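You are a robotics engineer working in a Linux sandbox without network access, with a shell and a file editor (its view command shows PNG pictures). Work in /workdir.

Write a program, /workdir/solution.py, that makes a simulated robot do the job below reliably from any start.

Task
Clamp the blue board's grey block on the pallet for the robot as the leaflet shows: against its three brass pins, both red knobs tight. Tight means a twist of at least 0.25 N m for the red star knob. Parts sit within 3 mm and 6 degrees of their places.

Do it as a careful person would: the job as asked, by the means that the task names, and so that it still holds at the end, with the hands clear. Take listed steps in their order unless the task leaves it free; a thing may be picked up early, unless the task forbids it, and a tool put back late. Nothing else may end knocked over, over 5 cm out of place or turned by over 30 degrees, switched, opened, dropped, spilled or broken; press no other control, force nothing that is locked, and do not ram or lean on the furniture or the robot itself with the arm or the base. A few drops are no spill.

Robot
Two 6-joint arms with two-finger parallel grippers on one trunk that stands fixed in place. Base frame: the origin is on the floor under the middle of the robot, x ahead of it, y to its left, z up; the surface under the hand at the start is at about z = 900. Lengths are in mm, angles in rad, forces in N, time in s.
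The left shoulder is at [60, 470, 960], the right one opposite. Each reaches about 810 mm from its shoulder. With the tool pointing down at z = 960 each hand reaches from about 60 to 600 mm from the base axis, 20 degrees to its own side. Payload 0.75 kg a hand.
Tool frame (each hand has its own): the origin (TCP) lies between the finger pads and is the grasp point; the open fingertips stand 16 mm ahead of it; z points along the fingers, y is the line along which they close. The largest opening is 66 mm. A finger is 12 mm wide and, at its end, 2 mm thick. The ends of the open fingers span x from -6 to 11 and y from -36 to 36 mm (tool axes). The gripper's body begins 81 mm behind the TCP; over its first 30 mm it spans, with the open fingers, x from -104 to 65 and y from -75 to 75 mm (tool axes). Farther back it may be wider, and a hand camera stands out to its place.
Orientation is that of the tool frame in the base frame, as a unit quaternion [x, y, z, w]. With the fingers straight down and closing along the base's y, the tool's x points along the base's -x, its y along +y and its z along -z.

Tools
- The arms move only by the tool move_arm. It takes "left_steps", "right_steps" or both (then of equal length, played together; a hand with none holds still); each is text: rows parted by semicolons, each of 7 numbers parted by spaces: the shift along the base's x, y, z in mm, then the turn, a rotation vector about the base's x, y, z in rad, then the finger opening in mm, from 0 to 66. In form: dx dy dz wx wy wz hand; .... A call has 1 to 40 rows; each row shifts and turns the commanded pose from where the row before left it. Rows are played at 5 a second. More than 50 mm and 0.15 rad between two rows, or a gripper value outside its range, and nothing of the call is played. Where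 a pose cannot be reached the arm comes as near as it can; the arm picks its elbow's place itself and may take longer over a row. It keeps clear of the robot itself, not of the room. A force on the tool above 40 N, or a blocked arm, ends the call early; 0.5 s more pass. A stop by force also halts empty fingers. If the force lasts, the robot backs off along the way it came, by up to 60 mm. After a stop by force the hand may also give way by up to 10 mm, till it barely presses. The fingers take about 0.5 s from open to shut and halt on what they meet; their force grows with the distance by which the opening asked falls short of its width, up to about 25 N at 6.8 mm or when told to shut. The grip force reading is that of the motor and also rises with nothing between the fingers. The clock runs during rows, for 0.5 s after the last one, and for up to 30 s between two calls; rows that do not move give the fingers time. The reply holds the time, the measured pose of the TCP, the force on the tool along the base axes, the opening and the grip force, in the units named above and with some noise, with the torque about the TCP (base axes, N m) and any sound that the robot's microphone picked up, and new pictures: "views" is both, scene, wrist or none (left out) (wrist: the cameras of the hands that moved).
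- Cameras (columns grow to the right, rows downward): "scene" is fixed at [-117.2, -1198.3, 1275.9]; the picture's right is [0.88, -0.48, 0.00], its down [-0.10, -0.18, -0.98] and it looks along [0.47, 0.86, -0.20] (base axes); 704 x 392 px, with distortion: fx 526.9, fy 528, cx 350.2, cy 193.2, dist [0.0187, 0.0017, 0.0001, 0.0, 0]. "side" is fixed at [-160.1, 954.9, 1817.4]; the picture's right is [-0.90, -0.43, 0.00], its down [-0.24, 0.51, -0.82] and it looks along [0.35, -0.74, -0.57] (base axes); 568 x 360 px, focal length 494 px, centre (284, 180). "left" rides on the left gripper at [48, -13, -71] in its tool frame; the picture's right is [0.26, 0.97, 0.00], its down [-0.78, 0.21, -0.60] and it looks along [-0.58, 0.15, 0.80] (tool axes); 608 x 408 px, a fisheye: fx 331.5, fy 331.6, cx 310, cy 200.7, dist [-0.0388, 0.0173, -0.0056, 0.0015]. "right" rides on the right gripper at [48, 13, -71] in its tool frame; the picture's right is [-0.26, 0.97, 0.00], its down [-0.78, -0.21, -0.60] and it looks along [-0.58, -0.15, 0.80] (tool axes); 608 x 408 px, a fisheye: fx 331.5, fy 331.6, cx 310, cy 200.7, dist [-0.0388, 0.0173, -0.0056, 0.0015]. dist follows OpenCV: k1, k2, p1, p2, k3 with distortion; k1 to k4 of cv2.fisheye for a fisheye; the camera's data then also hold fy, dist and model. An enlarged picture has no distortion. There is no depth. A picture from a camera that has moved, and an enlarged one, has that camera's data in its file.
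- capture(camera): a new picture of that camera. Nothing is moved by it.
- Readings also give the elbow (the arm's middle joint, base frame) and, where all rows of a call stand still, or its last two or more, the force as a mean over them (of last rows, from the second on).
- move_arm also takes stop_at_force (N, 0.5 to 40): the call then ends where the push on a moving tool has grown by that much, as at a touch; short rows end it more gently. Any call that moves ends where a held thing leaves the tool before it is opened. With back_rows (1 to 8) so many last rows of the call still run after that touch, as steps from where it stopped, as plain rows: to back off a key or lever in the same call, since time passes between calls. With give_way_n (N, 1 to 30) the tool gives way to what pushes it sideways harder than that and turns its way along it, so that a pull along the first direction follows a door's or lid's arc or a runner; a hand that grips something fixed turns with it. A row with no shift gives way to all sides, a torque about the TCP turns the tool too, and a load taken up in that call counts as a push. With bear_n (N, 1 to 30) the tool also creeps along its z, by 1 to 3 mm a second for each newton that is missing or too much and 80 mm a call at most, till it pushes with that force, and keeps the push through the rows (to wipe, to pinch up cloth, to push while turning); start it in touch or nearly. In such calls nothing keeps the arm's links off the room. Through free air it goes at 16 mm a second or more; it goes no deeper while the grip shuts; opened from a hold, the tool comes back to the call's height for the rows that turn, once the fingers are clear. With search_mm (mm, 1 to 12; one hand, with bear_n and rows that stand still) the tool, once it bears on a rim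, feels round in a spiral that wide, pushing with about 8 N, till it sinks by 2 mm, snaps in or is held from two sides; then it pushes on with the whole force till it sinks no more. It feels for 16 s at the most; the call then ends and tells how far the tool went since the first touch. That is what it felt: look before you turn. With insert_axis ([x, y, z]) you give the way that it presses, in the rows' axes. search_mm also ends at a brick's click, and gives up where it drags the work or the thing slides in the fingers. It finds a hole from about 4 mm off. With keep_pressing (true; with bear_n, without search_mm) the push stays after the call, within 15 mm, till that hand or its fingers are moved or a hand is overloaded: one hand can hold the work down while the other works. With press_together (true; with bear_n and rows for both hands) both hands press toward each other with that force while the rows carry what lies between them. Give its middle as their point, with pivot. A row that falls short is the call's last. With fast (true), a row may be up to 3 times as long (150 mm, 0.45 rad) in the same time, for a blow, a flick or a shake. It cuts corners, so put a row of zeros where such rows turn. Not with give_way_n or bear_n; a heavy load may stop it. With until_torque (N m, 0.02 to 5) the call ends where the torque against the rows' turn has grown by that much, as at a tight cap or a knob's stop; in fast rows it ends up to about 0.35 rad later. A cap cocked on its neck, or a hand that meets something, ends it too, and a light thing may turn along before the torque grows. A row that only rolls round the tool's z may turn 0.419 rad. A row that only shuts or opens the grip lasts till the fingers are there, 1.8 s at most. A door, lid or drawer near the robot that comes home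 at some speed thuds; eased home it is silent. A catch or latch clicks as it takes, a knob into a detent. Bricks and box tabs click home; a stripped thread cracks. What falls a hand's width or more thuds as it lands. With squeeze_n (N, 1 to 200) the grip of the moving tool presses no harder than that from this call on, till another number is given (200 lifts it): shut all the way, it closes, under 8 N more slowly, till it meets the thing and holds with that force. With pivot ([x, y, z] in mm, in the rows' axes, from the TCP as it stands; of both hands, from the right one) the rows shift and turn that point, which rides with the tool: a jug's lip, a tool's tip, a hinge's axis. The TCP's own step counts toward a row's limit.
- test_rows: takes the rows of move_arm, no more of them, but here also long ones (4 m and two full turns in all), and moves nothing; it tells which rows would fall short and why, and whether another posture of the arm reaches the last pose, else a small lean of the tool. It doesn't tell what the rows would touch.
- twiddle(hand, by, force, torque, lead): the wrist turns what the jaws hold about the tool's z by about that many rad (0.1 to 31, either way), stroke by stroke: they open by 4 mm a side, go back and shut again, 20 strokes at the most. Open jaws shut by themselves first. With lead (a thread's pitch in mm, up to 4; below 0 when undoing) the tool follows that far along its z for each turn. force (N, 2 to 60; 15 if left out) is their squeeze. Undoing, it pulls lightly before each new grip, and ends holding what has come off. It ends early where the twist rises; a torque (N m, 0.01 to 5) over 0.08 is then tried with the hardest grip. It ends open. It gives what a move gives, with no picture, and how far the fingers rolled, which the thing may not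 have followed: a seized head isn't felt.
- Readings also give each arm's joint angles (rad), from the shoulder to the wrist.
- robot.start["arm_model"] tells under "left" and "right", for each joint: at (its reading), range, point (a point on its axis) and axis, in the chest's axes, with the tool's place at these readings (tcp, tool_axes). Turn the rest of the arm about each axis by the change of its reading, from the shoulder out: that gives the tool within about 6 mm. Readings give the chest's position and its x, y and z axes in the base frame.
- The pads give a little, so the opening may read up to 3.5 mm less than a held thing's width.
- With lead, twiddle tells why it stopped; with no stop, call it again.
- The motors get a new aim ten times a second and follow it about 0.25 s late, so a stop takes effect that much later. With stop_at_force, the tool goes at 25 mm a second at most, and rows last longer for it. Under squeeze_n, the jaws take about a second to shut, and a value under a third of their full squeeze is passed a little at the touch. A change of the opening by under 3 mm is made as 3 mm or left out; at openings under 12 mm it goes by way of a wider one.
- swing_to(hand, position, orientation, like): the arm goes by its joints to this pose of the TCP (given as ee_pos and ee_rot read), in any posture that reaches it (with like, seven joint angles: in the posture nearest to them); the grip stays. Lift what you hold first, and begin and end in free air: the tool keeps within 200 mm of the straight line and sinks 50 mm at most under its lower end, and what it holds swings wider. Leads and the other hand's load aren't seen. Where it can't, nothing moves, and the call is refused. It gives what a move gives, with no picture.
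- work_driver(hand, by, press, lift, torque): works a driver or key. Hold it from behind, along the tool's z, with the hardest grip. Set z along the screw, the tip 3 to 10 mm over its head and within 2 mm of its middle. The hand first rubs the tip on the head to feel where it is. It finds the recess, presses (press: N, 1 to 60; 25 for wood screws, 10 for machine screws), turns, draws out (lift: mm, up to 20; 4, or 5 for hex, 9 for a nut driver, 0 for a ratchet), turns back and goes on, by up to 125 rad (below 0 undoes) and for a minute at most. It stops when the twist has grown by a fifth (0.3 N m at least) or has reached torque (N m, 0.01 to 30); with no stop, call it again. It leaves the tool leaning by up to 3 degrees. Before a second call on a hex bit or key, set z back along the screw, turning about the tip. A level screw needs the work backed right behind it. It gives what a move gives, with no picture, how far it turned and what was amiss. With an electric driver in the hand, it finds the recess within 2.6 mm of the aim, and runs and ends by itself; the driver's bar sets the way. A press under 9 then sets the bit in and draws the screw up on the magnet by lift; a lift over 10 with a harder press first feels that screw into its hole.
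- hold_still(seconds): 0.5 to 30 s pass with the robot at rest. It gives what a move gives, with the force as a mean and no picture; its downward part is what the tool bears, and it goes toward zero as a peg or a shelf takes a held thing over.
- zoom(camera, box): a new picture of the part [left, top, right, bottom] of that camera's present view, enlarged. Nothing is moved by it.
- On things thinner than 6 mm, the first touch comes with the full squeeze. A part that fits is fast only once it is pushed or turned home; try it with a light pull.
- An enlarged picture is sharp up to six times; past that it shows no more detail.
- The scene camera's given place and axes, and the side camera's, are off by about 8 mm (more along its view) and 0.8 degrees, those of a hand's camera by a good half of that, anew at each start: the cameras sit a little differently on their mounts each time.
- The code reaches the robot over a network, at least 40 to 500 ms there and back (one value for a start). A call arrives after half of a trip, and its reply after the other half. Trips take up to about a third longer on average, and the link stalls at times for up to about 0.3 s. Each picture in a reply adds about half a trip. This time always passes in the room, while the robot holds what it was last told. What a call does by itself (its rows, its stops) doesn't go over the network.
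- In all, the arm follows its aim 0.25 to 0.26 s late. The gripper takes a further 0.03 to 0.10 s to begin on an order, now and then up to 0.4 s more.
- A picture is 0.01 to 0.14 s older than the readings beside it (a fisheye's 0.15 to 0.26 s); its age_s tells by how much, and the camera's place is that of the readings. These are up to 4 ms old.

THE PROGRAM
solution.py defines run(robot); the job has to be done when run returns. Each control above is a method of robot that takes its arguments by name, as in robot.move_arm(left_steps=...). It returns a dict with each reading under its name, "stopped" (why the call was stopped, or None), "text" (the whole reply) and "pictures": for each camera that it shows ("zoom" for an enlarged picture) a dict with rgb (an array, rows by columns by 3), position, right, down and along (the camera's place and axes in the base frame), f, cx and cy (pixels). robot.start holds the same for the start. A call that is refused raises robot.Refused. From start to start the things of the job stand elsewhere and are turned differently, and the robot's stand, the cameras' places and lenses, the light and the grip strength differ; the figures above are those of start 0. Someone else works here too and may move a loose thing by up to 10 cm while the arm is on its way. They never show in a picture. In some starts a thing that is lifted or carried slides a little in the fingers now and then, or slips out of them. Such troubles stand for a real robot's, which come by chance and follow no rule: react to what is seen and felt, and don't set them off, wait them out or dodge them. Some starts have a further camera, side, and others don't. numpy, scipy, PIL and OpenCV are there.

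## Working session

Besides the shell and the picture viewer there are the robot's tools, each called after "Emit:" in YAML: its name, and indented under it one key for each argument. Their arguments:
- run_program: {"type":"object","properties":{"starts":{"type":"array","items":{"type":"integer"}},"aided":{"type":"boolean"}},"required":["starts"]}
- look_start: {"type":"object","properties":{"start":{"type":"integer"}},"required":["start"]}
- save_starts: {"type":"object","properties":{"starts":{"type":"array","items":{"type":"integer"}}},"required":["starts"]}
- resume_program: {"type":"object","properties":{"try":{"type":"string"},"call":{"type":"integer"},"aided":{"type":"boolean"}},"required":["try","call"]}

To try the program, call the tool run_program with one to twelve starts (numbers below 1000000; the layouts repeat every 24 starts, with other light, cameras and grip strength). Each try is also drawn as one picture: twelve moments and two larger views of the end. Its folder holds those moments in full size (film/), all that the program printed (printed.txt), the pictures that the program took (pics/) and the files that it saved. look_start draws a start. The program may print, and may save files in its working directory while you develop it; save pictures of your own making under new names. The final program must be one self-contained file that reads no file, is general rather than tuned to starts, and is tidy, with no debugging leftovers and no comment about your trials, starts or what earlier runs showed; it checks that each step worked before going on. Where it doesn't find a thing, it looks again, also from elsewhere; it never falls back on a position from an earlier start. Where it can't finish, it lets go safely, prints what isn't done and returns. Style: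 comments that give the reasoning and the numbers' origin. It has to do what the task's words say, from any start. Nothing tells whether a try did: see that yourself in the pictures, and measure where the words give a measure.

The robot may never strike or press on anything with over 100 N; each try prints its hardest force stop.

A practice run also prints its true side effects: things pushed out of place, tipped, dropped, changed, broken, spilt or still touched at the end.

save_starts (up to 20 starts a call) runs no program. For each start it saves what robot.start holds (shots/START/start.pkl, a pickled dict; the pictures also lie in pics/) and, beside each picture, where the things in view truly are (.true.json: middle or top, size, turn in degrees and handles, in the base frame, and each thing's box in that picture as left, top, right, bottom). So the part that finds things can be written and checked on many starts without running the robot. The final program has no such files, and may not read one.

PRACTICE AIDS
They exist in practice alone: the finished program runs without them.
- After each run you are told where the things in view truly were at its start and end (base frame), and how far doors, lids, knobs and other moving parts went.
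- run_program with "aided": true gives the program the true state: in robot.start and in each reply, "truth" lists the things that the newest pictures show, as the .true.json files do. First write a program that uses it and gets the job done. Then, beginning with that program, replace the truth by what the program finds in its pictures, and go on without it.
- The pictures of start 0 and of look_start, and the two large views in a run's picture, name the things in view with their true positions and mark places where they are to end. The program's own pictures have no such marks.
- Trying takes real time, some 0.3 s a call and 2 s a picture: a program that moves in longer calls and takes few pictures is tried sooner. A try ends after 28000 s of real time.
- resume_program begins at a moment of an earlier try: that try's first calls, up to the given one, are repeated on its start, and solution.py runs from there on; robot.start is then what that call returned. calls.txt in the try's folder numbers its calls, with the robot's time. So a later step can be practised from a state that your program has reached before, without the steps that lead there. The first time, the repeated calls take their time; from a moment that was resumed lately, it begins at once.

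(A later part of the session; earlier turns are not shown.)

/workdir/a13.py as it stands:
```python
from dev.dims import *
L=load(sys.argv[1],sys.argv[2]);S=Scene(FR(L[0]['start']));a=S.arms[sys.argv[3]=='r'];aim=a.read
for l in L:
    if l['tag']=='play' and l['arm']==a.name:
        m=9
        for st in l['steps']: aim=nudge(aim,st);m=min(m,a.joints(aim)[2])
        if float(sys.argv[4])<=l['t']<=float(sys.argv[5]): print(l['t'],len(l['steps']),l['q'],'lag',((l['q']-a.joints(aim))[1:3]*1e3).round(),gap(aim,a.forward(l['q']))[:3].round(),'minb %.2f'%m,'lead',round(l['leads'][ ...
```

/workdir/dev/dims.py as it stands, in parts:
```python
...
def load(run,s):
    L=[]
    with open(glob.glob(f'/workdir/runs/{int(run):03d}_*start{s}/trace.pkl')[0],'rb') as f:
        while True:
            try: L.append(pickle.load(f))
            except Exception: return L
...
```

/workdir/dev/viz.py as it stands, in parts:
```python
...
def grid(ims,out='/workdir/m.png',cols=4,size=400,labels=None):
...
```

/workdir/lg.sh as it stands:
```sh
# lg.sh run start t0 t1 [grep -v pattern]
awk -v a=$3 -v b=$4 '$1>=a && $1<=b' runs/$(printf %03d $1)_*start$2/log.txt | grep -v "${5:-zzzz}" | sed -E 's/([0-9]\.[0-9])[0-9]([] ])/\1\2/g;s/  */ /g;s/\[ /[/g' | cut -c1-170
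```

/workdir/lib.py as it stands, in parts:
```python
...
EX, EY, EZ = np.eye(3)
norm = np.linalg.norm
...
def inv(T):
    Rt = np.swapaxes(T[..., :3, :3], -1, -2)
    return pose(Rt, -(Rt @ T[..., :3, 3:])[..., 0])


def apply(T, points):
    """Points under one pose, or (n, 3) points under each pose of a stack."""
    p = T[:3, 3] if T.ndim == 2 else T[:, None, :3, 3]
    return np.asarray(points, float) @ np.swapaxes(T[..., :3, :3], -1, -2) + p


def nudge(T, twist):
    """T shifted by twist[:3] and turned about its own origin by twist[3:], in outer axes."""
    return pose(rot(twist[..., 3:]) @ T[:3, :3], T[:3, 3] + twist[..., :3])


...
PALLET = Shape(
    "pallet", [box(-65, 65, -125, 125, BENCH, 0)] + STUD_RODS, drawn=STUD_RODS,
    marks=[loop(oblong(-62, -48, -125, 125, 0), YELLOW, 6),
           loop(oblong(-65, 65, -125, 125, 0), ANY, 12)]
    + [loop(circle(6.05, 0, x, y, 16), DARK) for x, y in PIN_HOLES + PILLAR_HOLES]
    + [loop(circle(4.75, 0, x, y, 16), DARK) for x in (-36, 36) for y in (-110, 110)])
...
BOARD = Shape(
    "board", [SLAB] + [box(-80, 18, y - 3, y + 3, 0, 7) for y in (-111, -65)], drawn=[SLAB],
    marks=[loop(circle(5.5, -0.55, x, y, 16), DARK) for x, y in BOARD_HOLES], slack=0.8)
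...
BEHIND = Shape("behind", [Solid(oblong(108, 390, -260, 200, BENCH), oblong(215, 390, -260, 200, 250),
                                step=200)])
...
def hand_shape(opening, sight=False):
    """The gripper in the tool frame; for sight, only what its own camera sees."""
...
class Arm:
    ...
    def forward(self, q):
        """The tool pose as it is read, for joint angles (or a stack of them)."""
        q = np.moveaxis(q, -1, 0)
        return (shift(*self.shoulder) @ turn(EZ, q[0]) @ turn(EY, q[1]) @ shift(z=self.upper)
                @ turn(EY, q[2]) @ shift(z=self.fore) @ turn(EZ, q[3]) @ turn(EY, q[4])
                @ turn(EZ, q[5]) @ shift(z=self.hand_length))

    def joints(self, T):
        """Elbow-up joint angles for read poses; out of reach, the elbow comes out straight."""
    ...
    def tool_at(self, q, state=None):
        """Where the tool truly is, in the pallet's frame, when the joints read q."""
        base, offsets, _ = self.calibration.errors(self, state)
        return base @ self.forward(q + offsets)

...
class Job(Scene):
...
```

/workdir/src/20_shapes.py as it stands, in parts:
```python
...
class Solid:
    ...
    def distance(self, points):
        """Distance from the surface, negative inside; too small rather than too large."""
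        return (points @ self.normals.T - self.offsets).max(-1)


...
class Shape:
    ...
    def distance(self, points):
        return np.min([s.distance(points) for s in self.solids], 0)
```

```bash
cd /workdir && python3 a13.py 13 0 r 1330 1359 | cut -c1-140; cat > a18.py <<'E'
from dev.dims import *
L=load(sys.argv[1],sys.argv[2])
for l in L:
    if l['tag']=='play' and l['text'] and float(sys.argv[3])<=l['t']<=float(sys.argv[4]):
        print(l['t'],[x for x in l['text'].split('\n') if 'ound' in x])
E
python3 a18.py 13 0 0 3000 | head -30; grep -n "" runs/013_start0/calls.txt | awk '$0 ~ /13(49|50|5[1-6])\./' | cut -c1-260 | tail -5
```

```text
1334.4 22 [ 1.07  0.95  0.56 -0.87  1.56  1.47] lag [-335.  565.] [ -76. -237.  -50.] minb 0.00 lead 12
1335.7 2 [ 1.07  1.    0.47 -0.87  1.63  1.46] lag [-287.  471.] [ -77. -236.  -50.] minb 0.00 lead 12
1337.0 2 [ 1.07  1.05  0.38 -0.88  1.68  1.44] lag [-243.  382.] [ -77. -236.  -50.] minb 0.00 lead 12
1338.2 2 [ 1.07  1.14  0.22 -0.89  1.76  1.4 ] lag [-160.  219.] [ -76. -236.  -49.] minb 0.00 lead 12
1339.5 2 [ 1.07  1.2   0.1  -0.9   1.81  1.37] lag [-103.  102.] [ -75. -233.  -48.] minb 0.00 lead 12
1340.8 2 [ 1.08  1.23  0.04 -0.91  1.85  1.38] lag [-76.  44.] [ -75. -230.  -46.] minb 0.00 lead 12
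1342.0 2 [ 1.08  1.21  0.08 -0.93  1.86  1.43] lag [-93.  81.] [ -76. -227.  -45.] minb 0.00 lead 12
1343.3 2 [ 1.08  1.25  0.   -0.93  1.92  1.42] lag [-57.   0.] [ -78. -226.  -42.] minb 0.00 lead 12
1344.6 2 [ 1.09  1.2   0.11 -0.93  1.91  1.5 ] lag [-111.  107.] [ -80. -225.  -40.] minb 0.00 lead 12
1345.9 2 [ 1.09  1.22  0.06 -0.93  1.96  1.5 ] lag [-92.  61.] [ -82. -224.  -38.] minb 0.00 lead 12
1347.1 2 [ 1.09  1.22  0.05 -0.93  1.99  1.52] lag [-91.  52.] [ -83. -222.  -36.] minb 0.00 lead 12
1348.4 2 [ 1.09  1.22  0.05 -0.93  2.02  1.55] lag [-94.  51.] [ -84. -222.  -33.] minb 0.00 lead 12
1349.7 2 [ 1.09  1.25  0.   -0.94  2.06  1.56] lag [-70.   0.] [ -83. -221.  -32.] minb 0.00 lead 12
1351.0 0 [ 1.06  1.23  0.09 -0.91  2.08  1.62] lag [-85.  86.] [ -80. -235.  -48.] minb 9.00 lead 12
1355.8 20 [ 0.45  0.92  0.68  0.94  1.22 -1.38] lag [-374.  677.] [ -52. -270.  -35.] minb 0.00 lead 12
1356.9 2 [ 0.59  0.84  0.84  0.95  1.2  -1.44] lag [-422.  844.] [ -81. -229.  -66.] minb 0.00 lead -12
1357.8 1 [ 0.54  0.77  0.92  0.95  1.21 -1.47] lag [-468.  921.] [ -76. -235.  -65.] minb 0.00 lead -12
1358.7 1 [ 0.54  0.74  0.94  0.95  1.21 -1.46] lag [-484.  942.] [ -78. -233.  -64.] minb 0.00 lead -12
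817:817 1349.7 s move_arm
818:818 1351.0 s move_arm
819:819 1355.8 s move_arm
820:820 1356.9 s move_arm
```

```bash
cd /workdir && for s in 0 2 4 6 9 11; do echo == $s; grep -E "SETBACK|MOVE|SURVEY|DOUBT|SCREW" runs/013_start$s/log.txt | sed -E 's/  */ /g;s/\.[0-9]+//g' | cut -c1-60 | uniq | tr '\n' ';'; echo; done
```

```text
== 0
 87 SETBACK the pallet and the board were not found; 170 SETBACK no place to look from; 275 SETBACK the pallet and the board were not found; 349 SURVEY pallet 2652 0; 349 SURVEY board 2092 0; 349 MOVE pin right 22 28; 439 MOVE pin right 29 28; 484 MOVE pin right 29 28; 517 SETBACK the right hand met something on its way down; 532 MOVE pin right 38 28; 599 MOVE block right 37 46; 646 MOVE pillar right 14 34; 717 MOVE pillar right 15 34; 782 MOVE strap right 22 38; 802 SETBACK the right arm was stopped on its way: stopped i; 841 MOVE strap right 22 38; 845 DOUBT 87 strap [ -69 -303 5] 123 0; 851 SETBACK a strap is not where it was; 864 MOVE strap right 29 38; 906 MOVE strap right 0 38; 949 MOVE strap left 14 38;1008 MOVE knob right 29 51;1019 DOUBT 105 knob [ -17 -461 17] 54 0;1025 SETBACK a knob is not where it was;1039 MOVE knob right 29 51;1087 SCREW right 52 475 335;1363 SETBACK a knob is not on its stud;1607 SETBACK a knob is nowhere to be seen;1778 SETBACK a knob is nowhere to be seen;1991 SETBACK a knob is nowhere to be seen;2162 SETBACK a knob is nowhere to be seen;
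== 2
 73 SURVEY pallet 3053 0; 73 SURVEY board 2175 0; 73 MOVE pin left 8 28; 151 MOVE pin left 14 28; 190 MOVE pin right 7 28; 233 MOVE pin left 15 28; 288 MOVE block left 44 46; 303 SETBACK the left arm was stopped on its way: stopped in; 309 MOVE block left 37 46; 357 MOVE pillar left 22 34; 365 DOUBT 34 pillar [ -85 -167 19] 173 0; 372 SETBACK a pillar is not where it was; 389 MOVE pillar right 44 34; 441 MOVE pillar right 37 34; 491 MOVE pillar left 22 34; 554 MOVE strap right 22 38; 618 MOVE strap left 0 38; 678 MOVE strap right 0 38; 718 MOVE strap left 29 38; 747 SETBACK the left hand met something on its way down; 750 MOVE strap left 29 38; 815 MOVE knob right 22 51; 859 MOVE knob left 7 51; 922 SCREW left 0 500 175;1109 MOVE knob right 0 51;1159 MOVE knob left 30 51;1234 SCREW left 37 385 260;
== 4
 139 SURVEY pallet 2437 0; 139 SURVEY board 2347 0; 326 MOVE pin left 0 28; 407 MOVE pin left 14 28; 456 MOVE pin left 21 28; 513 MOVE block left 22 46; 558 MOVE block left 0 46; 614 MOVE pillar left 22 34; 659 MOVE pillar right 44 34; 743 MOVE strap right 0 38; 787 MOVE strap left 7 38; 837 MOVE strap right 0 38; 900 MOVE strap left 0 38; 989 MOVE knob right 7 51;1054 MOVE knob left 7 51;1067 DOUBT 89 knob [-101 -223 18 ] 64 0;1074 SETBACK a knob is not where it was;1095 MOVE knob left 30 51;1140 SCREW left 0 485 160;1347 MOVE knob right 7 51;1390 MOVE knob left 7 51;1458 SCREW left 0 500 175;
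== 6
 62 SURVEY pallet 2490 0; 62 SURVEY board 1859 0; 62 MOVE pin left 0 28; 125 MOVE pin left 0 28; 172 MOVE pin left 6 28; 213 MOVE block left 0 46; 252 MOVE pillar left 7 34; 294 MOVE pillar left 45 34; 345 MOVE strap left 22 38; 381 MOVE strap left 30 38; 426 MOVE knob left 30 51; 472 SCREW left 0 495 170; 651 MOVE knob left 45 51; 684 SCREW left 0 510 185;
== 9
 145 SURVEY pallet 2823 0; 145 SURVEY board 2203 0; 256 MOVE pin left 37 28; 369 MOVE pin right 51 28; 535 MOVE pin right 53 28; 555 SETBACK the right hand met something on its way down; 606 MOVE pin right 41 28; 614 DOUBT 54 pin [ 32 -19 20] 100 0; 623 SETBACK a pin is not where it was; 803 SETBACK a pin is nowhere to be seen; 840 MOVE pin right 37 28; 855 DOUBT 83 pin [-300 -626 -14] 132 0; 861 SETBACK a pin is not where it was; 926 MOVE pin right 52 28; 978 SETBACK no pin lies so that it can be gripped; 980 SETBACK no pin lies so that it can be gripped; 982 SETBACK no pin lies so that it can be gripped; 984 SETBACK no pin lies so that it can be gripped; 986 SETBACK no pin lies so that it can be gripped; 988 SETBACK no pin lies so that it can be gripped; 990 SETBACK no pin lies so that it can be gripped; 992 SETBACK no pin lies so that it can be gripped;
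== 11
 77 SURVEY pallet 3121 0; 77 SURVEY board 2006 0; 132 MOVE pin left 21 28; 198 MOVE pin right 36 28; 236 MOVE pin right 36 28; 273 MOVE pin right 37 28; 302 MOVE pin right 37 28; 329 SETBACK the right hand met something on its way down; 371 MOVE pin left 12 28; 383 DOUBT 39 pin [ 20 -16 24] 99 0; 389 SETBACK a pin is not where it was; 408 MOVE pin right 37 28; 444 SETBACK the right hand met something on its way down; 486 MOVE pin left 17 28; 499 DOUBT 48 pin [ 19 -14 24 ] 99 0; 505 SETBACK a pin is not where it was; 520 SETBACK no pin lies so that it can be gripped; 524 SETBACK no pin lies so that it can be gripped; 528 SETBACK no pin lies so that it can be gripped; 531 SETBACK no pin lies so that it can be gripped; 534 SETBACK no pin lies so that it can be gripped; 537 SETBACK no pin lies so that it can be gripped; 541 SETBACK no pin lies so that it can be gripped; 545 SETBACK no pin lies so that it can be gripped;
```

```bash
cd /workdir && ./lg.sh 13 11 215 237 "reg"; echo ...; ./lg.sh 13 11 262 274 "reg"| tail -4; echo ...; ./lg.sh 13 11 295 340 "reg" | head -50
```

```text
 215.4 sink 1.5 [-0.1 0.8 1.0 -0.0 -0.0 0.1] -0.6 [0.9 1.5 0. ] 0.63
 216.5 shut 14.7 1.2 28.10
 219.3 lifted 14.7 [-0.4 -0.6 26.1] -3.03
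 221.2 load 26 pin 83 0.3 0.6 [-0.5 0.1 0.1 -0.3 0.2 -0.2 ]
 222.9 sink 9.2 [-0.6 2.3 8.8 0.2 0.0 -0.1] 0.4 [1.5 1.7 1.3] 8.22
 223.7 sink 5.7 [-0.5 1.7 3.1 0.4 0.0 0.2] -1.4 [1.6 2.9 -0.1] 1.08
 224.5 sink 2.0 [-0.2 0.2 1.3 0.4 -0.0 -0.0] -1.5 [1.3 3.6 -0.1] 0.50
 225.3 sink 3.0 [0.2 -0.7 17.5 0.4 0.1 -0.0] -1.5 [1.8 3.1 -0.2] 1.35
 226.0 sink 3.0 [1.0 -0.8 13.2 0.7 -0.5 -0.0] -1.2 [0.8 3.8 0.1] -3.09
 226.8 sink 3.0 [0.1 0.7 11.1 0.9 -0.7 0.3 ] -1.4 [1.8 4.6 0.4] 0.75
 227.6 sink 3.0 [0.1 0.6 9.4 1.1 -0.6 0.4] -1.6 [1.4 3.7 -0.2] 1.78
 228.3 sink 3.0 [0.0 0.8 5.8 1.4 -0.6 0.8] -2.6 [2.9 4.7 -0.7] -0.34
 229.1 sink 3.0 [0.2 0.8 2.6 1.6 -0.5 1.0] -1.4 [1.9 4.9 0.4] -0.22
 229.9 sink 3.0 [0.2 0.9 0.0 1.9 -0.5 1.1 ] -1.3 [2. 4.3 0.3] 1.09
 230.7 sink 3.0 [0.4 1.1 -0.0 2.2 -0.6 1.4 ] 4.1 [0.6 4.9 5.8] 6.60
 231.4 sink 3.0 [0.4 1.2 -0.0 3.0 -0.9 1.4] 4.7 [1.1 3.8 6.1] 9.09
 231.4 put pin [0.4 1.2 -0.0 3.0 -0.9 1.4] 6.28
 236.3 refit [27] pin 99 0.6 [0.7 0.7 -0.2 0.1 -0.1 0. ]
 236.3 plan pin [-129.6 -305.1 8.6] -> [25.4 -22. 12. ] 2 cost 6.3 11
 236.3 plan pin [-129.5 -254.2 7.5] -> [25.4 -22. 12. ] 2 cost 6.4 11
 236.3 MOVE pin right 36.9 28.00
...
 273.4 refit [31] pin 99 0.7 [0.2 -0.3 -0.1 0.1 -0.0 0. ]
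 273.4 plan pin [-130.0 -305.2 7.6] -> [25.4 -22. 12. ] 2 cost 6.3 11
 273.4 plan pin [-129.5 -254.2 7.5] -> [25.4 -22. 12. ] 2 cost 6.4 11
 273.4 MOVE pin right 37.3 28.00
...
 295.6 sink 3.0 [-0.5 0.2 1.6 2.1 -1.0 1.0] -1.8 [2.5 3. -0.4] 2.86
 296.3 sink 3.0 [-0.5 0.4 0.7 2.7 -1.3 1.4 ] 3.2 [1. 4.7 4.9] 6.52
 297.1 sink 3.0 [-0.4 0.5 0.8 3.0 -1.4 1.4 ] 4.0 [1. 2.3 5. ] 7.16
 297.9 sink 3.0 [-0.3 0.7 0.9 3.7 -1.7 1.7 ] 6.3 [-0.7 1.6 6.7] 9.48
 297.9 put pin [-0.3 0.7 0.9 3.7 -1.7 1.7 ] 8.12
 302.8 refit [35] pin 99 0.7 [-0.0 -0.4 -0.1 -0.0 -0.0 -0. ]
 302.8 plan pin [-130.3 -305.4 7.6] -> [25.4 -22. 12. ] 2 cost 6.3 11
 302.8 plan pin [-129.5 -254.2 7.5] -> [25.4 -22. 12. ] 2 cost 6.4 11
 302.8 MOVE pin right 37.4 28.00
 312.4 refit [36] pin 100 0.6 [-0.6 -1.1 0.0 0.1 0.2 -0. ]
 313.9 sink 22.0 [1.1 -0.1 21.1 -0.3 -0.4 0.1] 1.2 [0.8 -0.5 1.6] 12.00
 314.7 sink 13.7 [1.8 0.2 7.3 0.0 -0.3 -0.0] 1.6 [0.4 -0.4 1.8] 10.42
 315.5 sink 4.7 [1.3 -0.4 2.1 -0.2 -0.1 -0.2] 2.1 [0.7 -1.1 2.3] 12.00
 316.3 sink 1.4 [0.5 -0.3 1.3 -0.0 -0.1 -0.1] 0.2 [1. -0.3 0.6] 0.54
 317.4 shut 14.6 -0.6 28.20
 319.0 lifted 14.6 [-0.3 -1.6 19.3] -4.06
 324.6 load 38 pin 83 0.6 [-0.2 0.0 0.6 -0.2 0.8 0.0]
 325.9 sink 0.0 [2.1 -1.3 27.3 0.3 -0.6 -0.9] 2.8 [-2.4 -1.4 1.9] 12.00
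 326.7 sink 17.7 [3.5 1.6 27.3 1.8 -1.0 -1.3] 11.2 [3.6 3.3 13. ] 12.00
 327.4 sink 0.0 [2.3 0.5 26.7 0.6 -0.9 -0.6] 4.1 [1.8 2.7 5.3] 10.78
 328.2 sink 17.4 [3.0 2.0 27.8 1.9 -1.4 -0.8] 12.4 [8.7 8.3 16.8] 12.00
 329.0 sink 18.1 [2.7 2.4 27.6 2.1 -1.3 -0.6] 17.4 [3. 2.9 18.9] 12.00
 329.0 SETBACK the right hand met something on its way down
 329.8 sink 4.0 [0.1 0.2 0.2 0.2 -0.1 0.1 ] 17.2 [8.1 7.8 21.3] 6.19
 330.6 sink 4.0 [0.0 -0.1 0.2 0.3 -0.3 0.1] 17.7 [9.1 7.9 22.1] 6.15
 331.3 sink 4.0 [-0.0 0.1 0.1 0.2 -0.1 0.1] 17.9 [9.3 7.5 22.2] 6.21
 332.1 sink 4.0 [-0.0 0.0 0.1 0.3 -0.1 -0.0] 17.6 [9.5 8.7 22.2] 5.90
 332.9 sink 4.0 [-0.4 0.2 0.5 0.2 -0.5 0.2] 17.7 [9. 8.8 22.2] 6.80
 333.6 sink 4.0 [0.2 -0.0 0.7 0.5 -0.4 -0.1] 15.4 [12.6 11.9 21.6] 6.38
 334.4 sink 4.0 [0.0 0.0 0.1 0.2 0.0 0.0] 16.5 [12. 10.6 22.2] 6.08
 335.2 sink 4.0 [-0.0 0.0 0.3 0.0 -0.5 0.2] 15.3 [11.5 12.1 21.3] 6.89
 336.0 sink 4.0 [0. 0.1 0.2 0.1 -0.1 -0.0] 16.0 [13.3 11.8 22.4] 6.66
 336.7 sink 4.0 [-0.3 -0.0 0.7 1. -0.6 0.4] 13.5 [14.7 14.7 20.9] 4.88
 337.6 sink 4.0 [0.0 -0.0 0.0 0.1 0.1 -0.0] 13.5 [15.1 16.3 21.4] 6.72
 338.4 sink 4.0 [0.1 0.2 0.5 0.4 -0.6 -0.0] 13.7 [15.6 14.8 21.3] 6.15
 339.2 sink 4.0 [0.0 -0.0 0.2 0.2 -0.2 -0.2] 13.4 [15. 15.6 21.1] 6.76
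 339.9 sink 4.0 [0.1 -0.1 0.1 0.0 -0.1 -0.2 ] 12.5 [15.1 16. 20.3] 7.13
```

```bash
cd /workdir && cat > a19.py <<'E'
from dev.dims import *
def at(run,s,t):
    L=load(run,s);S=Job(FR(L[0]['start']))
    lk=[l for l in L if l['tag']=='look' and l['t']<=t][-1]
    S.calibration.state,S.calibration.cov=lk['state'],lk['cov']
    S.fixtures={PALLET:lambda _:np.eye(4),BOARD:S.calibration.board};S.clutter=[(BEHIND,np.eye(4))]
    return L,S,lk
if __name__=='__main__':
  for s,t in eval(sys.argv[2]):
    L,S,lk=at(sys.argv[1],s,t)
    for l in [l for l in L if l['tag']=='play' and l['t']<=t+.05][-3:]:
        a=S.arms[l['arm']=='right'];T=a.tool_at(l['q'])
        st=apply(inv(T),np.array([[0,66,85.],[0,-66,85]]));h=hand_shape(l['width'])
        print(s,l['t'],l['arm'],l['load'],'w',l['width'],'tcp',T[:3,3],'z',T[:3,2],'studs',st.round(),h.distance(st),l['force'])
E
python3 a19.py 13 "[(11,329),(11,444.9),(9,555.9),(0,517.9),(2,303.9),(2,747.9)]"
```

```text
11 327.4 right pin w 14.6 tcp [ 24.71 -30.62  70.78] z [ 0.17  0.59 -0.79] studs [[ 78. -49.  41.]
 [-23. -14. -36.]] [73.38  2.69] [1.8 2.7 5.3]
11 328.2 right pin w 14.6 tcp [ 24.98 -29.88  71.62] z [ 0.18  0.6  -0.78] studs [[ 75. -50.  43.]
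 [-24. -14. -37.]] [71.58  2.86] [ 8.7  8.3 16.8]
11 329.0 right pin w 14.6 tcp [ 24.72 -29.69  71.32] z [ 0.18  0.61 -0.77] studs [[ 75. -49.  43.]
 [-23. -14. -37.]] [71.58  2.49] [ 3.   2.9 18.9]
11 443.3 right pin w 14.2 tcp [ 24.18 -31.53  71.79] z [ 0.17  0.59 -0.79] studs [[ 77. -50.  43.]
 [-23. -14. -35.]] [73.34  2.7 ] [2.3 3.8 5. ]
11 444.0 right pin w 14.2 tcp [ 24.53 -30.06  71.49] z [ 0.18  0.61 -0.78] studs [[ 75. -49.  43.]
 [-23. -14. -37.]] [71.78  2.59] [ 4.1  3.3 19.5]
11 444.8 right pin w 14.2 tcp [ 24.59 -30.03  71.8 ] z [ 0.18  0.61 -0.77] studs [[ 75. -50.  44.]
 [-23. -14. -36.]] [71.44  2.64] [ 6.6  6.6 18.2]
9 549.9 right pin w 14.8 tcp [ 21.87 -29.    48.6 ] z [ 0.42  0.69 -0.59] studs [[-72.  67.  35.]
 [ -4.  -0. -56.]] [71.84 13.1 ] [ 1.1  0.5 -3. ]
9 553.1 right pin w 14.8 tcp [ 22.74 -27.55  79.32] z [ 0.22  0.79 -0.58] studs [[-54.  46.  65.]
 [ 20.  12. -38.]] [65.04  1.36] [5.4 3.5 6.1]
9 555.2 right pin w 14.8 tcp [ 23.25 -27.26  78.42] z [ 0.22  0.78 -0.59] studs [[-55.  47.  63.]
 [ 20.  12. -39.]] [65.51  1.  ] [-8.7 -7.5 11.3]
0 516.0 right pin w 14.8 tcp [24.18 20.57 45.65] z [ 0.31  0.32 -0.89] studs [[-31.  49. -28.]
 [ 52. -44. -71.]] [13.95 13.84] [1.5 0.2 0.2]
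0 516.9 right pin w 14.8 tcp [24.18 20.57 45.55] z [ 0.31  0.32 -0.89] studs [[-31.  49. -28.]
 [ 52. -44. -71.]] [13.95 13.83] [1.1 1.2 0.7]
0 517.8 right pin w 14.8 tcp [25.07 19.87 45.69] z [ 0.32  0.32 -0.89] studs [[-31.  51. -28.]
 [ 52. -43. -70.]] [15.18 13.44] [ 0.1 -1.6 -1.2]
2 299.6 left block w 33.8 tcp [ -70.78 -247.27   54.1 ] z [-0.01 -0.69 -0.72] studs [[-206.  -66. -240.]
 [-110.  -68. -148.]] [99.65 42.07] [-4.8  4.2 -1.9]
2 300.9 left block w 33.8 tcp [ -69.98 -247.4    60.58] z [-0.01 -0.69 -0.72] studs [[-209.  -68. -235.]
 [-114.  -69. -144.]] [95.03 42.78] [-5.4  6.3 -5.4]
2 303.4 left block w 33.8 tcp [ -59.25 -187.87   62.53] z [-0.13 -0.57 -0.81] studs [[-191.  -51. -171.]
 [ -83.  -53.  -96.]] [70.91 27.36] [-6.4  4.6 -5.5]
2 745.5 left None w 37.5 tcp [-111.72 -243.1    12.14] z [ 0.39 -0.32 -0.86] studs [[ -66. -308. -118.]
 [   9. -208.  -76.]] [208.38 130.06] [ 2.7 -2.3  4. ]
2 746.4 left None w 37.5 tcp [-112.23 -243.29   12.24] z [ 0.39 -0.32 -0.86] studs [[ -67. -308. -118.]
 [   8. -209.  -76.]] [208.7  130.54] [-0.5  3.7 -0.5]
2 747.3 left None w 37.8 tcp [-118.5  -248.2    12.38] z [ 0.39 -0.33 -0.86] studs [[ -67. -315. -120.]
 [   9. -216.  -76.]] [213.95 137.9 ] [ 2.4 -4.4  1.1]
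```

```bash
cd /workdir && ./lg.sh 13 0 503 519 "reg" | head -12; python3 a13.py 13 0 r 500 518 | cut -c1-120 | sed -n '1,4p;$p'; echo; ./lg.sh 13 2 296 310 "reg"; echo;  ./lg.sh 13 2 728 751 "reg"; grep -E "^ *[0-9]+ (30[0-5])\." runs/013_start2/calls.txt
```

```text
 504.1 sink 0.0 [1.7 -0.6 4.7 1.6 -1.4 -0.4] 0.4 [-4.8 -6.5 -2.2] -0.31
 505.1 sink 3.0 [-0.3 -2.5 -4.8 -0.2 0.0 -0.4] 1.0 [-1. -2.4 0.3] 3.59
 506.0 sink -3.1 [-0.3 -0.6 -6.1 0.1 -0.3 0.3] -1.0 [3.6 2.9 0.4] -7.57
 506.9 sink -4.0 [-1.6 -2.2 -2.1 -0.1 -0.1 0.1] 0.4 [-5.1 -5.9 -2.1] 1.60
 507.8 sink -1.4 [-1.4 -1.3 -0.4 0.0 -0.0 0.1] 0.4 [-2.9 -3.4 -1. ] 1.25
 508.7 sink -0.3 [-1.8 -0.7 1.5 0.2 -0.0 0.0] 1.2 [-1.4 -2.1 0.4] 3.20
 509.6 sink 0.9 [-1.8 -0.2 1.3 0.3 -0.0 0.1] 0.6 [-3.1 -3.2 -0.8] 1.56
 510.5 sink 0.8 [-1.6 -0.1 -0.3 0.2 0.0 0.0] -0.4 [0.7 1.8 0.1] -0.72
 511.3 sink -0.2 [-0.5 -0.8 -12.4 -0.2 0.1 0.1] -2.8 [7.7 9.4 0.8] -12.00
 512.2 sink -8.0 [-2.2 -2.5 0.5 -0.0 0.0 0.0] 0.6 [-4. -3.5 -1.1] 9.15
 513.2 sink 0.0 [-1.7 -2.4 -3.5 -0.1 0.2 0.0] -0.8 [-1.5 -1.9 -1.6] -5.23
 514.1 sink -2.2 [-0.6 -0.9 5.0 0.5 -0.4 0.1] 1.3 [-1.2 -1.5 0.7] 9.63
502.5 21 [ 0.87  1.05  0.39 -0.01  1.18  0.07] lag [-11.  52.] [ -2.  -3. -11.] minb 0.34 lead 12
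504.1 1 [ 0.87  1.12  0.26 -0.    1.28  0.07] lag [-41. 111.] [ -0.  -2. -10.] minb 0.15 lead 12
505.1 1 [0.87 1.2  0.12 0.   1.38 0.07] lag [-49. 122.] [-0. -3. -8.] minb 0.00 lead 12
506.0 1 [0.87 1.18 0.18 0.01 1.34 0.06] lag [-66. 177.] [  0.  -2. -15.] minb 0.00 lead 0
517.8 1 [0.87 1.21 0.09 0.   1.4  0.07] lag [-25.  86.] [ -1.  -2. -12.] minb 0.00 lead 0

 296.2 sink 1.4 [0.1 0.2 2. 0.2 0.3 -0.6] -0.6 [4.2 -3.9 1. ] 1.55
 297.1 sink 1.3 [0.1 0.2 1.8 0.2 0.3 -0.6] -0.8 [-1.2 0.7 -1.2] 1.43
 298.4 shut 33.8 2.5 33.10
 300.9 lifted 33.8 [-0.2 1.1 6.5] -2.92
 303.4 STOPPED left stopped in row 9 (left hand): the force on the tool passed its limit at 40 N (the readings are from after the stop); the commanded pose is now the mea
 303.4 SETBACK the left arm was stopped on its way: stopped in row 9 (left hand): the force on the tool passed its limit at 40 N (the readings are from after the stop); t
 304.2 sink 4.0 [1.7 -1.4 -5.2 0.0 -0.1 0.2] -1.5 [0.8 -0.8 -1.2] -2.63
 305.2 sink 4.0 [1.2 -1.0 -0.6 -0.6 0.0 0.1] 6.1 [0.1 0.9 6. ] 3.03
 309.5 plan block [-60.3 -192.8 29.1] -> [0.4 0.4 32. ] 0 cost 6.7 2
 309.5 MOVE block left 37.0 46.00

 732.1 refit [64] strap 108 0.7 [0.0 -0.5 0.2 -0.1 -0.1 -0. ]
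 734.0 sink 20.2 [-1.9 0.4 10.5 -0. 0.0 -0.0] 0.7 [1.8 -2.4 1.6] -0.31
 734.8 sink 6.8 [-1.2 -1.3 8.6 -0.5 -0.3 -0.0] 1.1 [1.7 -2. 1.9] 7.45
 735.7 sink 5.6 [-1.4 -1.1 2.1 -0.6 -0.1 -0.2] -0.5 [0.7 -3.4 0.4] -1.42
 736.6 sink 1.4 [-1.5 -1.2 -0.3 -0.7 -0.1 -0.3] 3.7 [1.6 -3.7 4.8] -1.93
 737.5 sink -0.2 [-1.5 -1.1 -0.2 -0.7 -0.1 -0.2] 1.3 [-1. -0.4 1.3] -0.18
 738.4 sink -0.1 [-1.4 -1.0 -0.2 -0.7 -0.1 -0.2] 1.3 [2.1 -6.4 3.1] -0.24
 739.2 sink -0.1 [-1.5 -0.9 -0.2 -0.7 -0.1 -0.1] 1.8 [2. -5.7 3.4] -0.21
 740.1 sink -0.1 [-0.6 1.0 0.2 -0.1 -0.4 -0.0] 1.4 [-1.6 3.1 0.5] 1.20
 741.0 sink 0.1 [0.1 1.1 0.4 -0.0 -0.6 -0.3] 1.4 [-0.8 -0.8 1.5] 0.86
 741.9 sink 0.3 [3.3 1.2 0.0 -0.6 -0.7 -0.0] -0.0 [1.8 -3.6 1. ] -1.31
 742.9 sink 0.0 [3.0 0.9 -0.0 -0.9 -0.4 0.1] 2.8 [0.4 0.2 2.8] -0.64
 743.7 sink -0.0 [2.9 1.1 -0.1 -0.8 -0.2 0.3] 0.8 [0.8 -2.4 1.5] -0.23
 744.6 sink -0.0 [2.1 2.1 -0.0 -0.5 -0.3 0.4] 2.3 [1.1 0.2 2.4] 0.29
 745.5 sink -0.0 [1.9 2.1 0.0 -0.5 -0.2 -0.0] 3.1 [2.7 -2.3 4. ] 0.67
 746.4 sink 0.0 [1.3 1.9 0.1 -0.2 -0.1 -0.2] 0.4 [-0.5 3.7 -0.5] 1.24
 747.3 sink 0.0 [-4.8 -2.9 0.3 -0.7 -0.4 -0.7] -0.2 [2.4 -4.4 1.1] -0.58
 747.3 SETBACK the left hand met something on its way down
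 750.3 plan strap [-98.4 -258.0 1.3] -> [0. -66. 70.] 1 cost 5.1 2
 750.3 MOVE strap left 29.8 38.00
172 300.9 s move_arm
173 303.4 s move_arm
174 304.2 s move_arm
175 305.2 s move_arm
```

```bash
cd /workdir && cat > a20.py <<'E'
from a19 import *
L,S,lk=at(13,2,303.5);a=S.arms[0];aim=a.read
for l in L:
    if l['tag']=='play' and l['arm']=='left':
        for i,st in enumerate(l['steps']):
            aim=nudge(aim,st)
            if 297<l['t']<304: print(l['t'],l['path'][i+1],a.tool_at(l['path'][i+1])[:3,3],'aim',a.joints(aim)[1:3],norm(apply(aim,-a.hand_length*EZ)-a.shoulder).round(1))
        if 297<l['t']<304: print('  q',l['q'],a.upper+a.fore,l['force'])
E
python3 a20.py | cut -c1-150 | head -32
```

```text
297.1 [-0.82  1.02  0.56 -0.58  1.03 -2.16] [ -69.96 -248.35   52.81] aim [1.01 0.55] 583.0
  q [-0.82  1.02  0.56 -0.58  1.04 -2.15] 605.8233602745556 [-1.2  0.7 -1.2]
  q [-0.82  1.02  0.56 -0.58  1.04 -2.16] 605.8233602745556 [-4.1  2.7  1.2]
299.6 [-0.82  1.02  0.54 -0.57  1.05 -2.17] [ -69.94 -248.39   56.71] aim [1.01 0.53] 584.3
299.6 [-0.82  1.03  0.52 -0.57  1.06 -2.18] [ -69.85 -248.47   57.73] aim [1.02 0.52] 585.7
  q [-0.82  1.02  0.55 -0.57  1.05 -2.16] 605.8233602745556 [-4.8  4.2 -1.9]
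300.9 [-0.82  1.01  0.54 -0.57  1.05 -2.17] [ -70.13 -248.14   65.16] aim [1.02 0.51] 586.5
300.9 [-0.82  1.01  0.52 -0.57  1.06 -2.18] [ -70.05 -248.2    66.28] aim [1.02 0.49] 587.8
  q [-0.82  1.02  0.53 -0.57  1.06 -2.18] 605.8233602745556 [-5.4  6.3 -5.4]
303.4 [-0.82  1.03  0.49 -0.56  1.09 -2.2 ] [ -69.77 -247.59   63.23] aim [1.05 0.45] 590.8
303.4 [-0.8   0.97  0.52 -0.56  1.13 -2.2 ] [ -69.79 -233.34   87.76] aim [0.98 0.48] 588.3
303.4 [-0.8   0.96  0.47 -0.55  1.18 -2.22] [ -69.89 -228.24  108.4 ] aim [0.97 0.44] 591.2
303.4 [-0.79  0.95  0.43 -0.54  1.23 -2.25] [ -70.52 -222.26  128.71] aim [0.95 0.4 ] 593.8
303.4 [-0.78  0.93  0.4  -0.54  1.28 -2.26] [ -70.59 -211.58  145.97] aim [0.93 0.38] 595.1
303.4 [-0.75  0.91  0.41 -0.54  1.34 -2.26] [ -67.14 -192.4   150.06] aim [0.91 0.39] 594.5
303.4 [-0.71  0.86  0.49 -0.56  1.35 -2.22] [ -63.51 -171.68  150.68] aim [0.86 0.48] 588.8
303.4 [-0.68  0.81  0.58 -0.58  1.35 -2.17] [ -59.62 -151.02  151.98] aim [0.81 0.56] 582.0
303.4 [-0.64  0.76  0.66 -0.6   1.35 -2.12] [ -54.92 -130.51  152.58] aim [0.76 0.64] 575.2
303.4 [-0.6   0.72  0.73 -0.62  1.34 -2.07] [ -49.46 -110.17  152.44] aim [0.72 0.71] 568.3
303.4 [-0.56  0.69  0.78 -0.64  1.34 -2.02] [-43.24 -90.04 152.31] aim [0.69 0.77] 562.0
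303.4 [-0.51  0.66  0.83 -0.66  1.34 -1.97] [-36.28 -70.14 152.19] aim [0.66 0.82] 556.2
303.4 [-0.48  0.65  0.82 -0.67  1.38 -1.95] [-30.61 -55.04 164.34] aim [0.65 0.8 ] 557.8
303.4 [-0.45  0.64  0.81 -0.68  1.4  -1.94] [-24.91 -40.44 174.35] aim [0.64 0.79] 559.1
303.4 [-0.4   0.62  0.84 -0.7   1.4  -1.88] [-16.31 -21.21 173.96] aim [0.62 0.82] 555.0
303.4 [-0.37  0.61  0.89 -0.72  1.37 -1.83] [ -9.83  -9.84 164.38] aim [0.61 0.87] 549.1
303.4 [-0.36  0.61  0.96 -0.73  1.32 -1.77] [ -7.27  -7.37 143.7 ] aim [0.62 0.94] 540.1
303.4 [-0.35  0.61  1.03 -0.75  1.27 -1.71] [ -5.83  -4.01 122.69] aim [0.62 1.01] 530.3
303.4 [-0.33  0.61  1.08 -0.77  1.24 -1.66] [ -1.12   6.85 110.93] aim [0.62 1.05] 523.6
303.4 [-0.33  0.64  1.1  -0.78  1.22 -1.63] [ 0.82  7.14 88.77] aim [0.65 1.08] 520.1
  q [-0.73  1.02  0.46 -0.54  1.35 -2.23] 605.8233602745556 [-6.4  4.6 -5.5]
```

```bash
cd /workdir && cat > a21.py <<'E'
from dev.dims import *
R=[]
for s in (0,2,4,6,9,11):
    L=load(13,s);S=Job(FR(L[0]['start']))
    for l in L:
        if l['tag']=='play':
            a=S.arms[l['arm']=='right'];p=l['path']
            if p[0,1]-p[-1,1]>0.02:
                T=a.forward(l['q']);w=apply(T,-a.hand_length*EZ)-a.shoulder;t=T[:3,3]-a.shoulder
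                R.append((str(l['load']),round(norm(t[:2])),round(norm(w[:2])),round(1e3*(l['q']-p[-1])[1:3]@[1,.5]),round(1e3*(p[0,1]-p[-1,1])),l['force'][2],s,l['t']))
for k in ('None','pin','pillar','strap','block'):
    r=sorted([x for x in R if x[0]==k],key=lambda x:-x[1]-2*x[2])[:5]
    print(k,*[tuple(map(float,x[1:])) for x in r],sep='\n   ')
print(sorted(R,key=lambda x:-x[3])[:6])
E
python3 a21.py | sed 's/np.float64//g;s/\.0,/,/g'
```

```text
None
   (703, 566, 31, 34, -1.3, 6, 657.0)
   (695, 561, 16, 26, 1.8, 2, 439.8)
   (693, 552, 25, 30, -2.6, 9, 976.0)
   (662, 567, 16, 74, 1.3, 0, 532.0)
   (699, 546, 14, 66, -2.8, 0, 781.0)
pin
   (698, 559, 19, 27, -1, 9, 495.0)
   (692, 557, 30, 21, -2.7, 9, 489.1)
   (691, 549, 38, 26, -2.6, 9, 439.4)
   (694, 544, 37, 33, -3.6, 9, 548.5)
   (624, 552, 25, 36, 0.4, 0, 405.9)
pillar
   (705, 578, 26, 47, -1.2, 0, 746.9)
   (596, 533, 13, 21, -1.8, 2, 521.2)
   (614, 513, 32, 32, -1.9, 2, 456.1)
   (461, 486, 30, 30, -3.5, 2, 409.5)
   (478, 455, 9, 293, 0.9, 6, 268.7)
strap
   (582, 543, 31, 32, -3, 0, 967.4)
   (572, 516, -16, 137, -1.8, 2, 777.5)
   (571, 516, 10, 40, -0.7, 2, 779.2)
   (555, 519, -18, 64, -4.7, 0, 973.1)
   (557, 517, 16, 78, 1.2, 0, 975.0)
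block
   (627, 559, 61, 373, -5.5, 2, 303.4)
   (625, 547, 17, 35, -3.7, 0, 626.9)
   (624, 543, 11, 21, -2.2, 0, 627.8)
   (540, 476, -23, 170, -2.9, 2, 337.2)
   (471, 444, -8, 402, -1.8, 4, 536.2)
[('None', 651, 483, 62, 59, (3.0), 11, 483.5), ('block', 627, 559, 61, 373, (-5.5), 2, 303.4), ('None', 647, 480, 59, 59, (3.7), 11, 367.8), ('None', 692, 515, 58, 62, (2.9), 9, 603.0), ('None', 604, 526, 43, 153, (0.5), 0, 1356.9), ('None', 694, 516, 41, 27, (-2.6), 9, 604.9)]
```

```bash
cd /workdir && ./lg.sh 13 0 0 90 | cut -c1-80 | head -24; cat a17.py; cat > a22.py <<'E'
from dev.dims import *
L=load(sys.argv[1],sys.argv[2]);ns=eval(sys.argv[3])
V=[l for l in L if l['tag']=='view' and l['n'] in ns]
grid([l['pic']['rgb'] for l in V],cols=int(sys.argv[4]),size=int(sys.argv[5]),labels=[f"{l['n']}{l['arm'][0]}" for l in V])
E
python3 a22.py 13 0 "range(1,17)" 6 210
```

```text
 8.4 reg 1 pallet True 425 0.8 [23.4 -30.3 -4.6 1.0 4.2 0.6]
 13.1 reg 2 pallet True 186 0.8 [-15.3 5.0 1.8 1.1 -0.1 0.3]
 18.6 reg 3 pallet True 273 0.8 [6.1 4.7 5.1 -0.4 -0.6 -0.0]
 23.4 reg 4 pallet True 191 0.8 [-0.6 -0.5 0.6 0.0 0.0 0.2]
 27.7 reg 5 board True 283 0.3 [-14.8 34.6 1.2 -0.8 -0.2 -0. ]
 33.2 reg 6 board True 335 0.4 [-1.5 28.8 -0.4 -0.3 -0.3 0.4]
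 39.4 reg 7 pallet True 382 0.9 [2.6 -0.9 1.2 0.1 0.8 -0.2]
 46.0 reg 8 pallet False 201 0.8 [1.4 -0.2 0.2 0.2 -0.0 0.0]
 59.2 reg 11 pallet False 393 0.8 [0.1 0.6 -0.7 -0.0 -0.1 0.0]
 67.6 reg 12 board True 335 0.5 [0.2 19.0 1.2 -0.4 0.0 -0.1]
 72.8 reg 13 pallet False 285 0.7 [-0.6 1.3 0.9 -0.3 0.0 0.1]
 78.9 reg 14 pallet False 67 0.8 [0.3 0.6 -0.7 0.2 -0.0 0.0]
 84.0 reg 15 pallet False 404 0.8 [-0.6 -0.2 -0.6 -0.0 -0.0 -0.0]
 87.9 reg 16 pallet False 173 0.8 [0.2 0.1 -0.1 0.0 -0.0 0.0]
 87.9 SETBACK the pallet and the board were not found
from dev.dims import *
import lib
TRACE['echo']=True
L=load(sys.argv[1],sys.argv[2]);S=Job(FR(L[0]['start']));ims=[]
bf=lib.best_fit
def spy(shape,T,prior,views,*a):
    f=bf(shape,T,prior,views,*a)
    if shape is BOARD: ims.extend([draw(views[0],[(shape,T)]),draw(views[0],[(shape,f.T)])])
    return f
lib.best_fit=spy
for l in [l for l in L if l['tag']=='view'][:int(sys.argv[3])]:
    v=S.look(feed(S,l))
    if BOARD not in S.fixtures: S.spot_fixtures(v)
    print(S.calibration.state[:3])
grid(ims[:4],cols=4,size=300)
```

View /workdir/m.png

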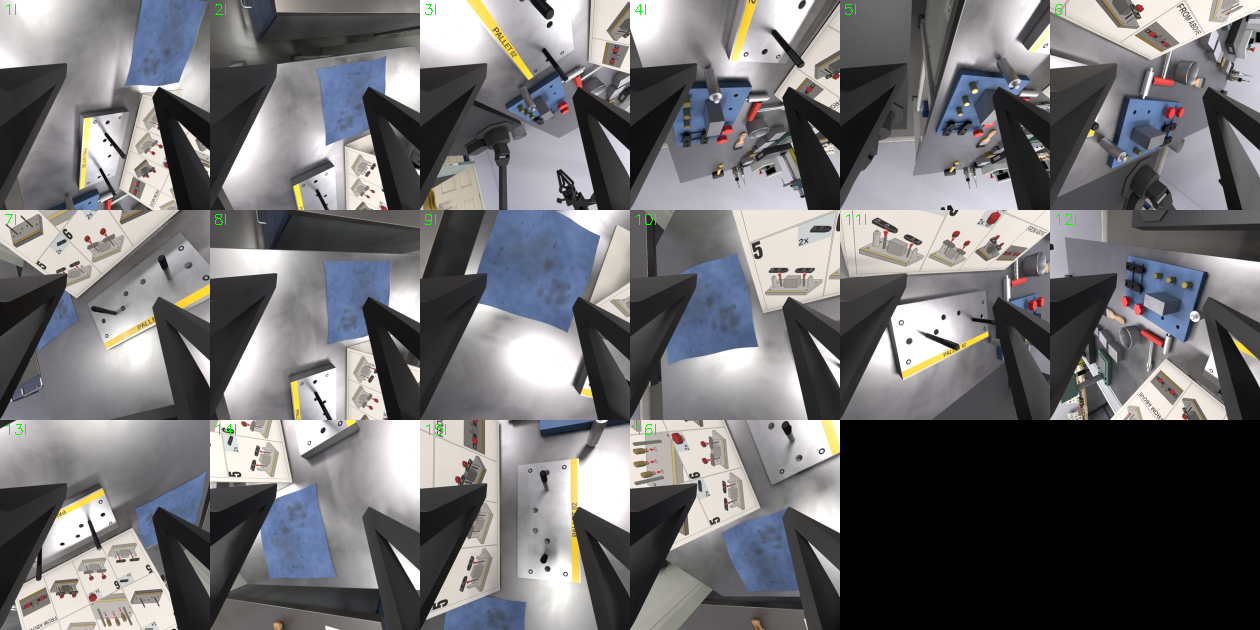

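```bash
cd /workdir && cat > a23.py <<'E'
# list true moves of parts not explained by holding
from dev.dims import *
for s in map(int,sys.argv[2:]):
    L=load(sys.argv[1],s);last={};out=[]
    for l in L:
        if l['tag']=='truth':
            for t in l['things']:
                k=t.get('id') or t['name']
                if not last: print({a:b for a,b in t.items() if a!='boxes'}) if s==0 else 0
                p=np.array(t['middle']);ps=last.setdefault(k,[])
                if ps and min(norm(p-q) for q in ps)>2.5 and l['t']>150: out.append(f"{l['t']:.0f}:{k.split()[-1]}{p.round().astype(int).tolist()}")
                if not ps or min(norm(p-q) for q in ps)>2.5: ps.append(p)
    print(s,*out)
E
python3 a23.py 13 0 2 4 9 11 | sed 's/, /,/g'
```

```text
{'name': 'brass stop pin','centre': [320.0,-206.0,925.0],'size': [16.0,16.0,38.0],'yaw': -90.0,'tilt': 0,'foot_top_z': [906.0,944.0]}Traceback (most recent call last):
  File "/workdir/a23.py", line 10, in <module>
    p=np.array(t['middle']);ps=last.setdefault(k,[])
               ~^^^^^^^^^^
KeyError: 'middle'
```

```bash
cd /workdir && sed -i "s/t\['middle'\]/t['centre']/; /if not last: print/d; s/{p.round().astype(int).tolist()}/{p.round().astype(int).tolist()}t{t['tilt']}/" a23.py && python3 a23.py 13 0 2 4 9 | sed 's/, /,/g'; ./lg.sh 13 0 795 852 "reg\|sink" | cut -c1-120; ./lg.sh 13 0 1008 1040 "reg\|sink"| cut -c1-120
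```

```text
0 404:pin[489,-1,969]t5 440:pin[486,-2,929]t0 457:pin[322,-208,960]t4 502:pin[487,40,959]t5 536:pin[485,42,929]t0 551:pin[458,66,955]t1 599:pin[460,64,929]t0 625:block[461,21,987]t2 646:block[461,21,956]t0 671:pillar[460,-80,989]t1 717:pillar[460,-82,956]t0 745:pillar[462,119,990]t178 782:pillar[460,122,956]t180 845:strap[369,-339,926]t0 884:strap[460,-51,1030]t0 906:strap[459,-48,994]t0 928:strap[325,-51,924]t0 950:strap[323,-47,906]t0 973:strap[461,90,1039]t2 1009:strap[460,88,994]t0 1020:knob[446,-411,935]t0 1070:knob[462,-48,1044]t1 1087:knob[460,-46,1023]t0 1372:pin[485,62,929]t0 1372:pin[519,62,929]t0 1372:pin[548,28,929]t0 1372:block[514,29,956]t0 1372:pillar[448,106,956]t180 1372:strap[557,-24,994]t0 1372:pillar[581,-49,956]t1 1372:strap[471,80,994]t0 1372:knob[557,-22,1015]t0 1372:pallet[514,28,955]t0 1372:leaflet[739,-2,1033]t0
2 152:pin[510,214,929]t0 174:pin[534,190,967]t1 191:pin[535,192,929]t0 216:pin[380,-37,955]t0 234:pin[380,-35,925]t0 271:pin[536,147,962]t0 288:pin[536,148,929]t0 316:block[446,-27,952]t0 316:pillar[428,46,911]t90 337:block[512,171,1000]t1 357:block[510,171,956]t0 417:pillar[511,67,986]t1 441:pillar[510,68,956]t0 464:pillar[380,-33,991]t178 492:pillar[381,-35,952]t180 530:pillar[512,274,988]t179 555:pillar[510,272,956]t180 587:strap[388,69,929]t1 618:strap[385,71,906]t0 644:strap[512,237,1040]t0 678:strap[510,239,994]t0 702:strap[413,-92,945]t1 718:strap[413,-89,926]t0 778:strap[512,101,1043]t2 815:strap[510,102,994]t0 840:knob[384,44,936]t1 859:knob[384,45,915]t0 884:knob[508,236,1045]t0 922:knob[510,236,1023]t0 1121:knob[510,236,1015]t0 1133:knob[395,-77,952]t1 1160:knob[392,-76,935]t0 1184:knob[510,102,1050]t1 1215:knob[511,105,1043]t5 1234:knob[510,104,1023]t0 1500:pin[533,148,929]t0 1500:pillar[507,69,956]t0 1500:strap[507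,103,994]t0 1500:knob[507,105,1015]t0
4 367:pin[486,197,966]t1 407:pin[486,198,929]t0 433:pin[462,262,974]t1 456:pin[460,264,929]t0 483:pin[487,241,966]t0 513:pin[485,242,929]t0 536:block[461,217,993]t1 558:block[461,217,956]t0 580:block[462,220,995]t1 614:block[461,221,956]t0 637:pillar[462,322,993]t1 659:pillar[460,322,956]t0 695:pillar[460,115,985]t1 743:pillar[460,118,956]t0 773:strap[329,-16,947]t1 787:strap[328,-13,926]t0 813:strap[460,288,1034]t1 838:strap[460,289,994]t0 934:strap[459,148,1031]t1 989:strap[460,152,994]t0 1019:knob[357,-2,958]t1 1054:knob[359,-4,935]t0 1067:knob[381,-97,935]t0 1120:knob[461,151,1047]t0 1141:knob[460,154,1023]t0 1358:knob[460,154,1015]t0 1372:knob[359,-1,953]t0 1390:knob[357,-1,935]t0 1417:knob[462,285,1052]t1 1458:knob[460,286,1023]t0 1658:knob[460,286,1015]t0
9 285:pin[561,63,968]t1 343:pin[543,41,983]t2 343:pallet[556,21,955]t0 370:pin[555,66,929]t0 394:pin[588,-2,959]t0 443:pin[586,0,972]t3 493:pin[586,-3,967]t5 535:pin[582,0,929]t0 553:pin[581,2,984]t3 615:pin[631,-242,908]t90 956:pin[584,-1,960]t2
 796.5 shut 25.8 0.3 24.70
 799.4 lifted 25.8 [0.2 -0.2 31.6 ] -3.51
 802.1 STOPPED right stopped in row 7 (right hand): the held thing left the tool; the commanded pose is now the measured
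 802.1 SETBACK the right arm was stopped on its way: stopped in row 7 (right hand): the held thing left the tool; the co
 841.2 plan strap [-142.5 -434.3 10.0] -> [0. -66. 70.] 1 cost 3.8 3
 841.2 plan strap [-69.7 -303.8 5.0] -> [-134.7 -68.3 -18. ] None cost 10.6 63
 841.2 MOVE strap right 22.3 38.00
 845.2 refit [87] strap 93 0.7 [-0.4 0.4 -0.9 -0.3 0.2 -0.1]
 845.2 DOUBT 87 strap [-69.7 -303.8 5.0] 123 0.04
 851.4 refit [88, 89] strap 272 0.0 [-1.6 0.3 1.1 -4.5 1.0 9.0]
 851.4 SETBACK a strap is not where it was
1008.6 refit [104] strap 107 0.7 [0.3 0.5 -1.0 0.0 -0.1 0.8]
1008.6 plan knob [-17.1 -381.5 17.5] -> [0. -66. 98.] 1 cost 3.9 9
1008.6 plan knob [-17.7 -461.6 17.7] -> [0. -66. 98.] 1 cost 3.9 9
1008.6 MOVE knob right 29.5 51.00
1019.5 refit [105] knob 50 0.6 [-0.5 0.0 0.6 -0.0 0.0 0.2 ]
1019.5 DOUBT 105 knob [-17.7 -461.6 17.7] 54 0.00
1025.1 refit [106, 107] knob 131 0.0 [-4.7 1.2 -0.0 -0.0 -0.0 2.5]
1025.1 SETBACK a knob is not where it was
1039.9 search knob 2940 3 0.80@[-14. -431. 18.] 0.31@[-14. -431. 19.] 0.31@[-14. -431. 18.] 0.27@[-14. -431. 19.]
1039.9 plan knob [-17.6 -381.4 18.1] -> [0. -66. 98.] 1 cost 3.9 9
1039.9 plan knob [-13.9 -431.0 18.0] -> [0. -66. 98.] 1 cost 3.9 9
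1039.9 MOVE knob right 29.5 51.00
```

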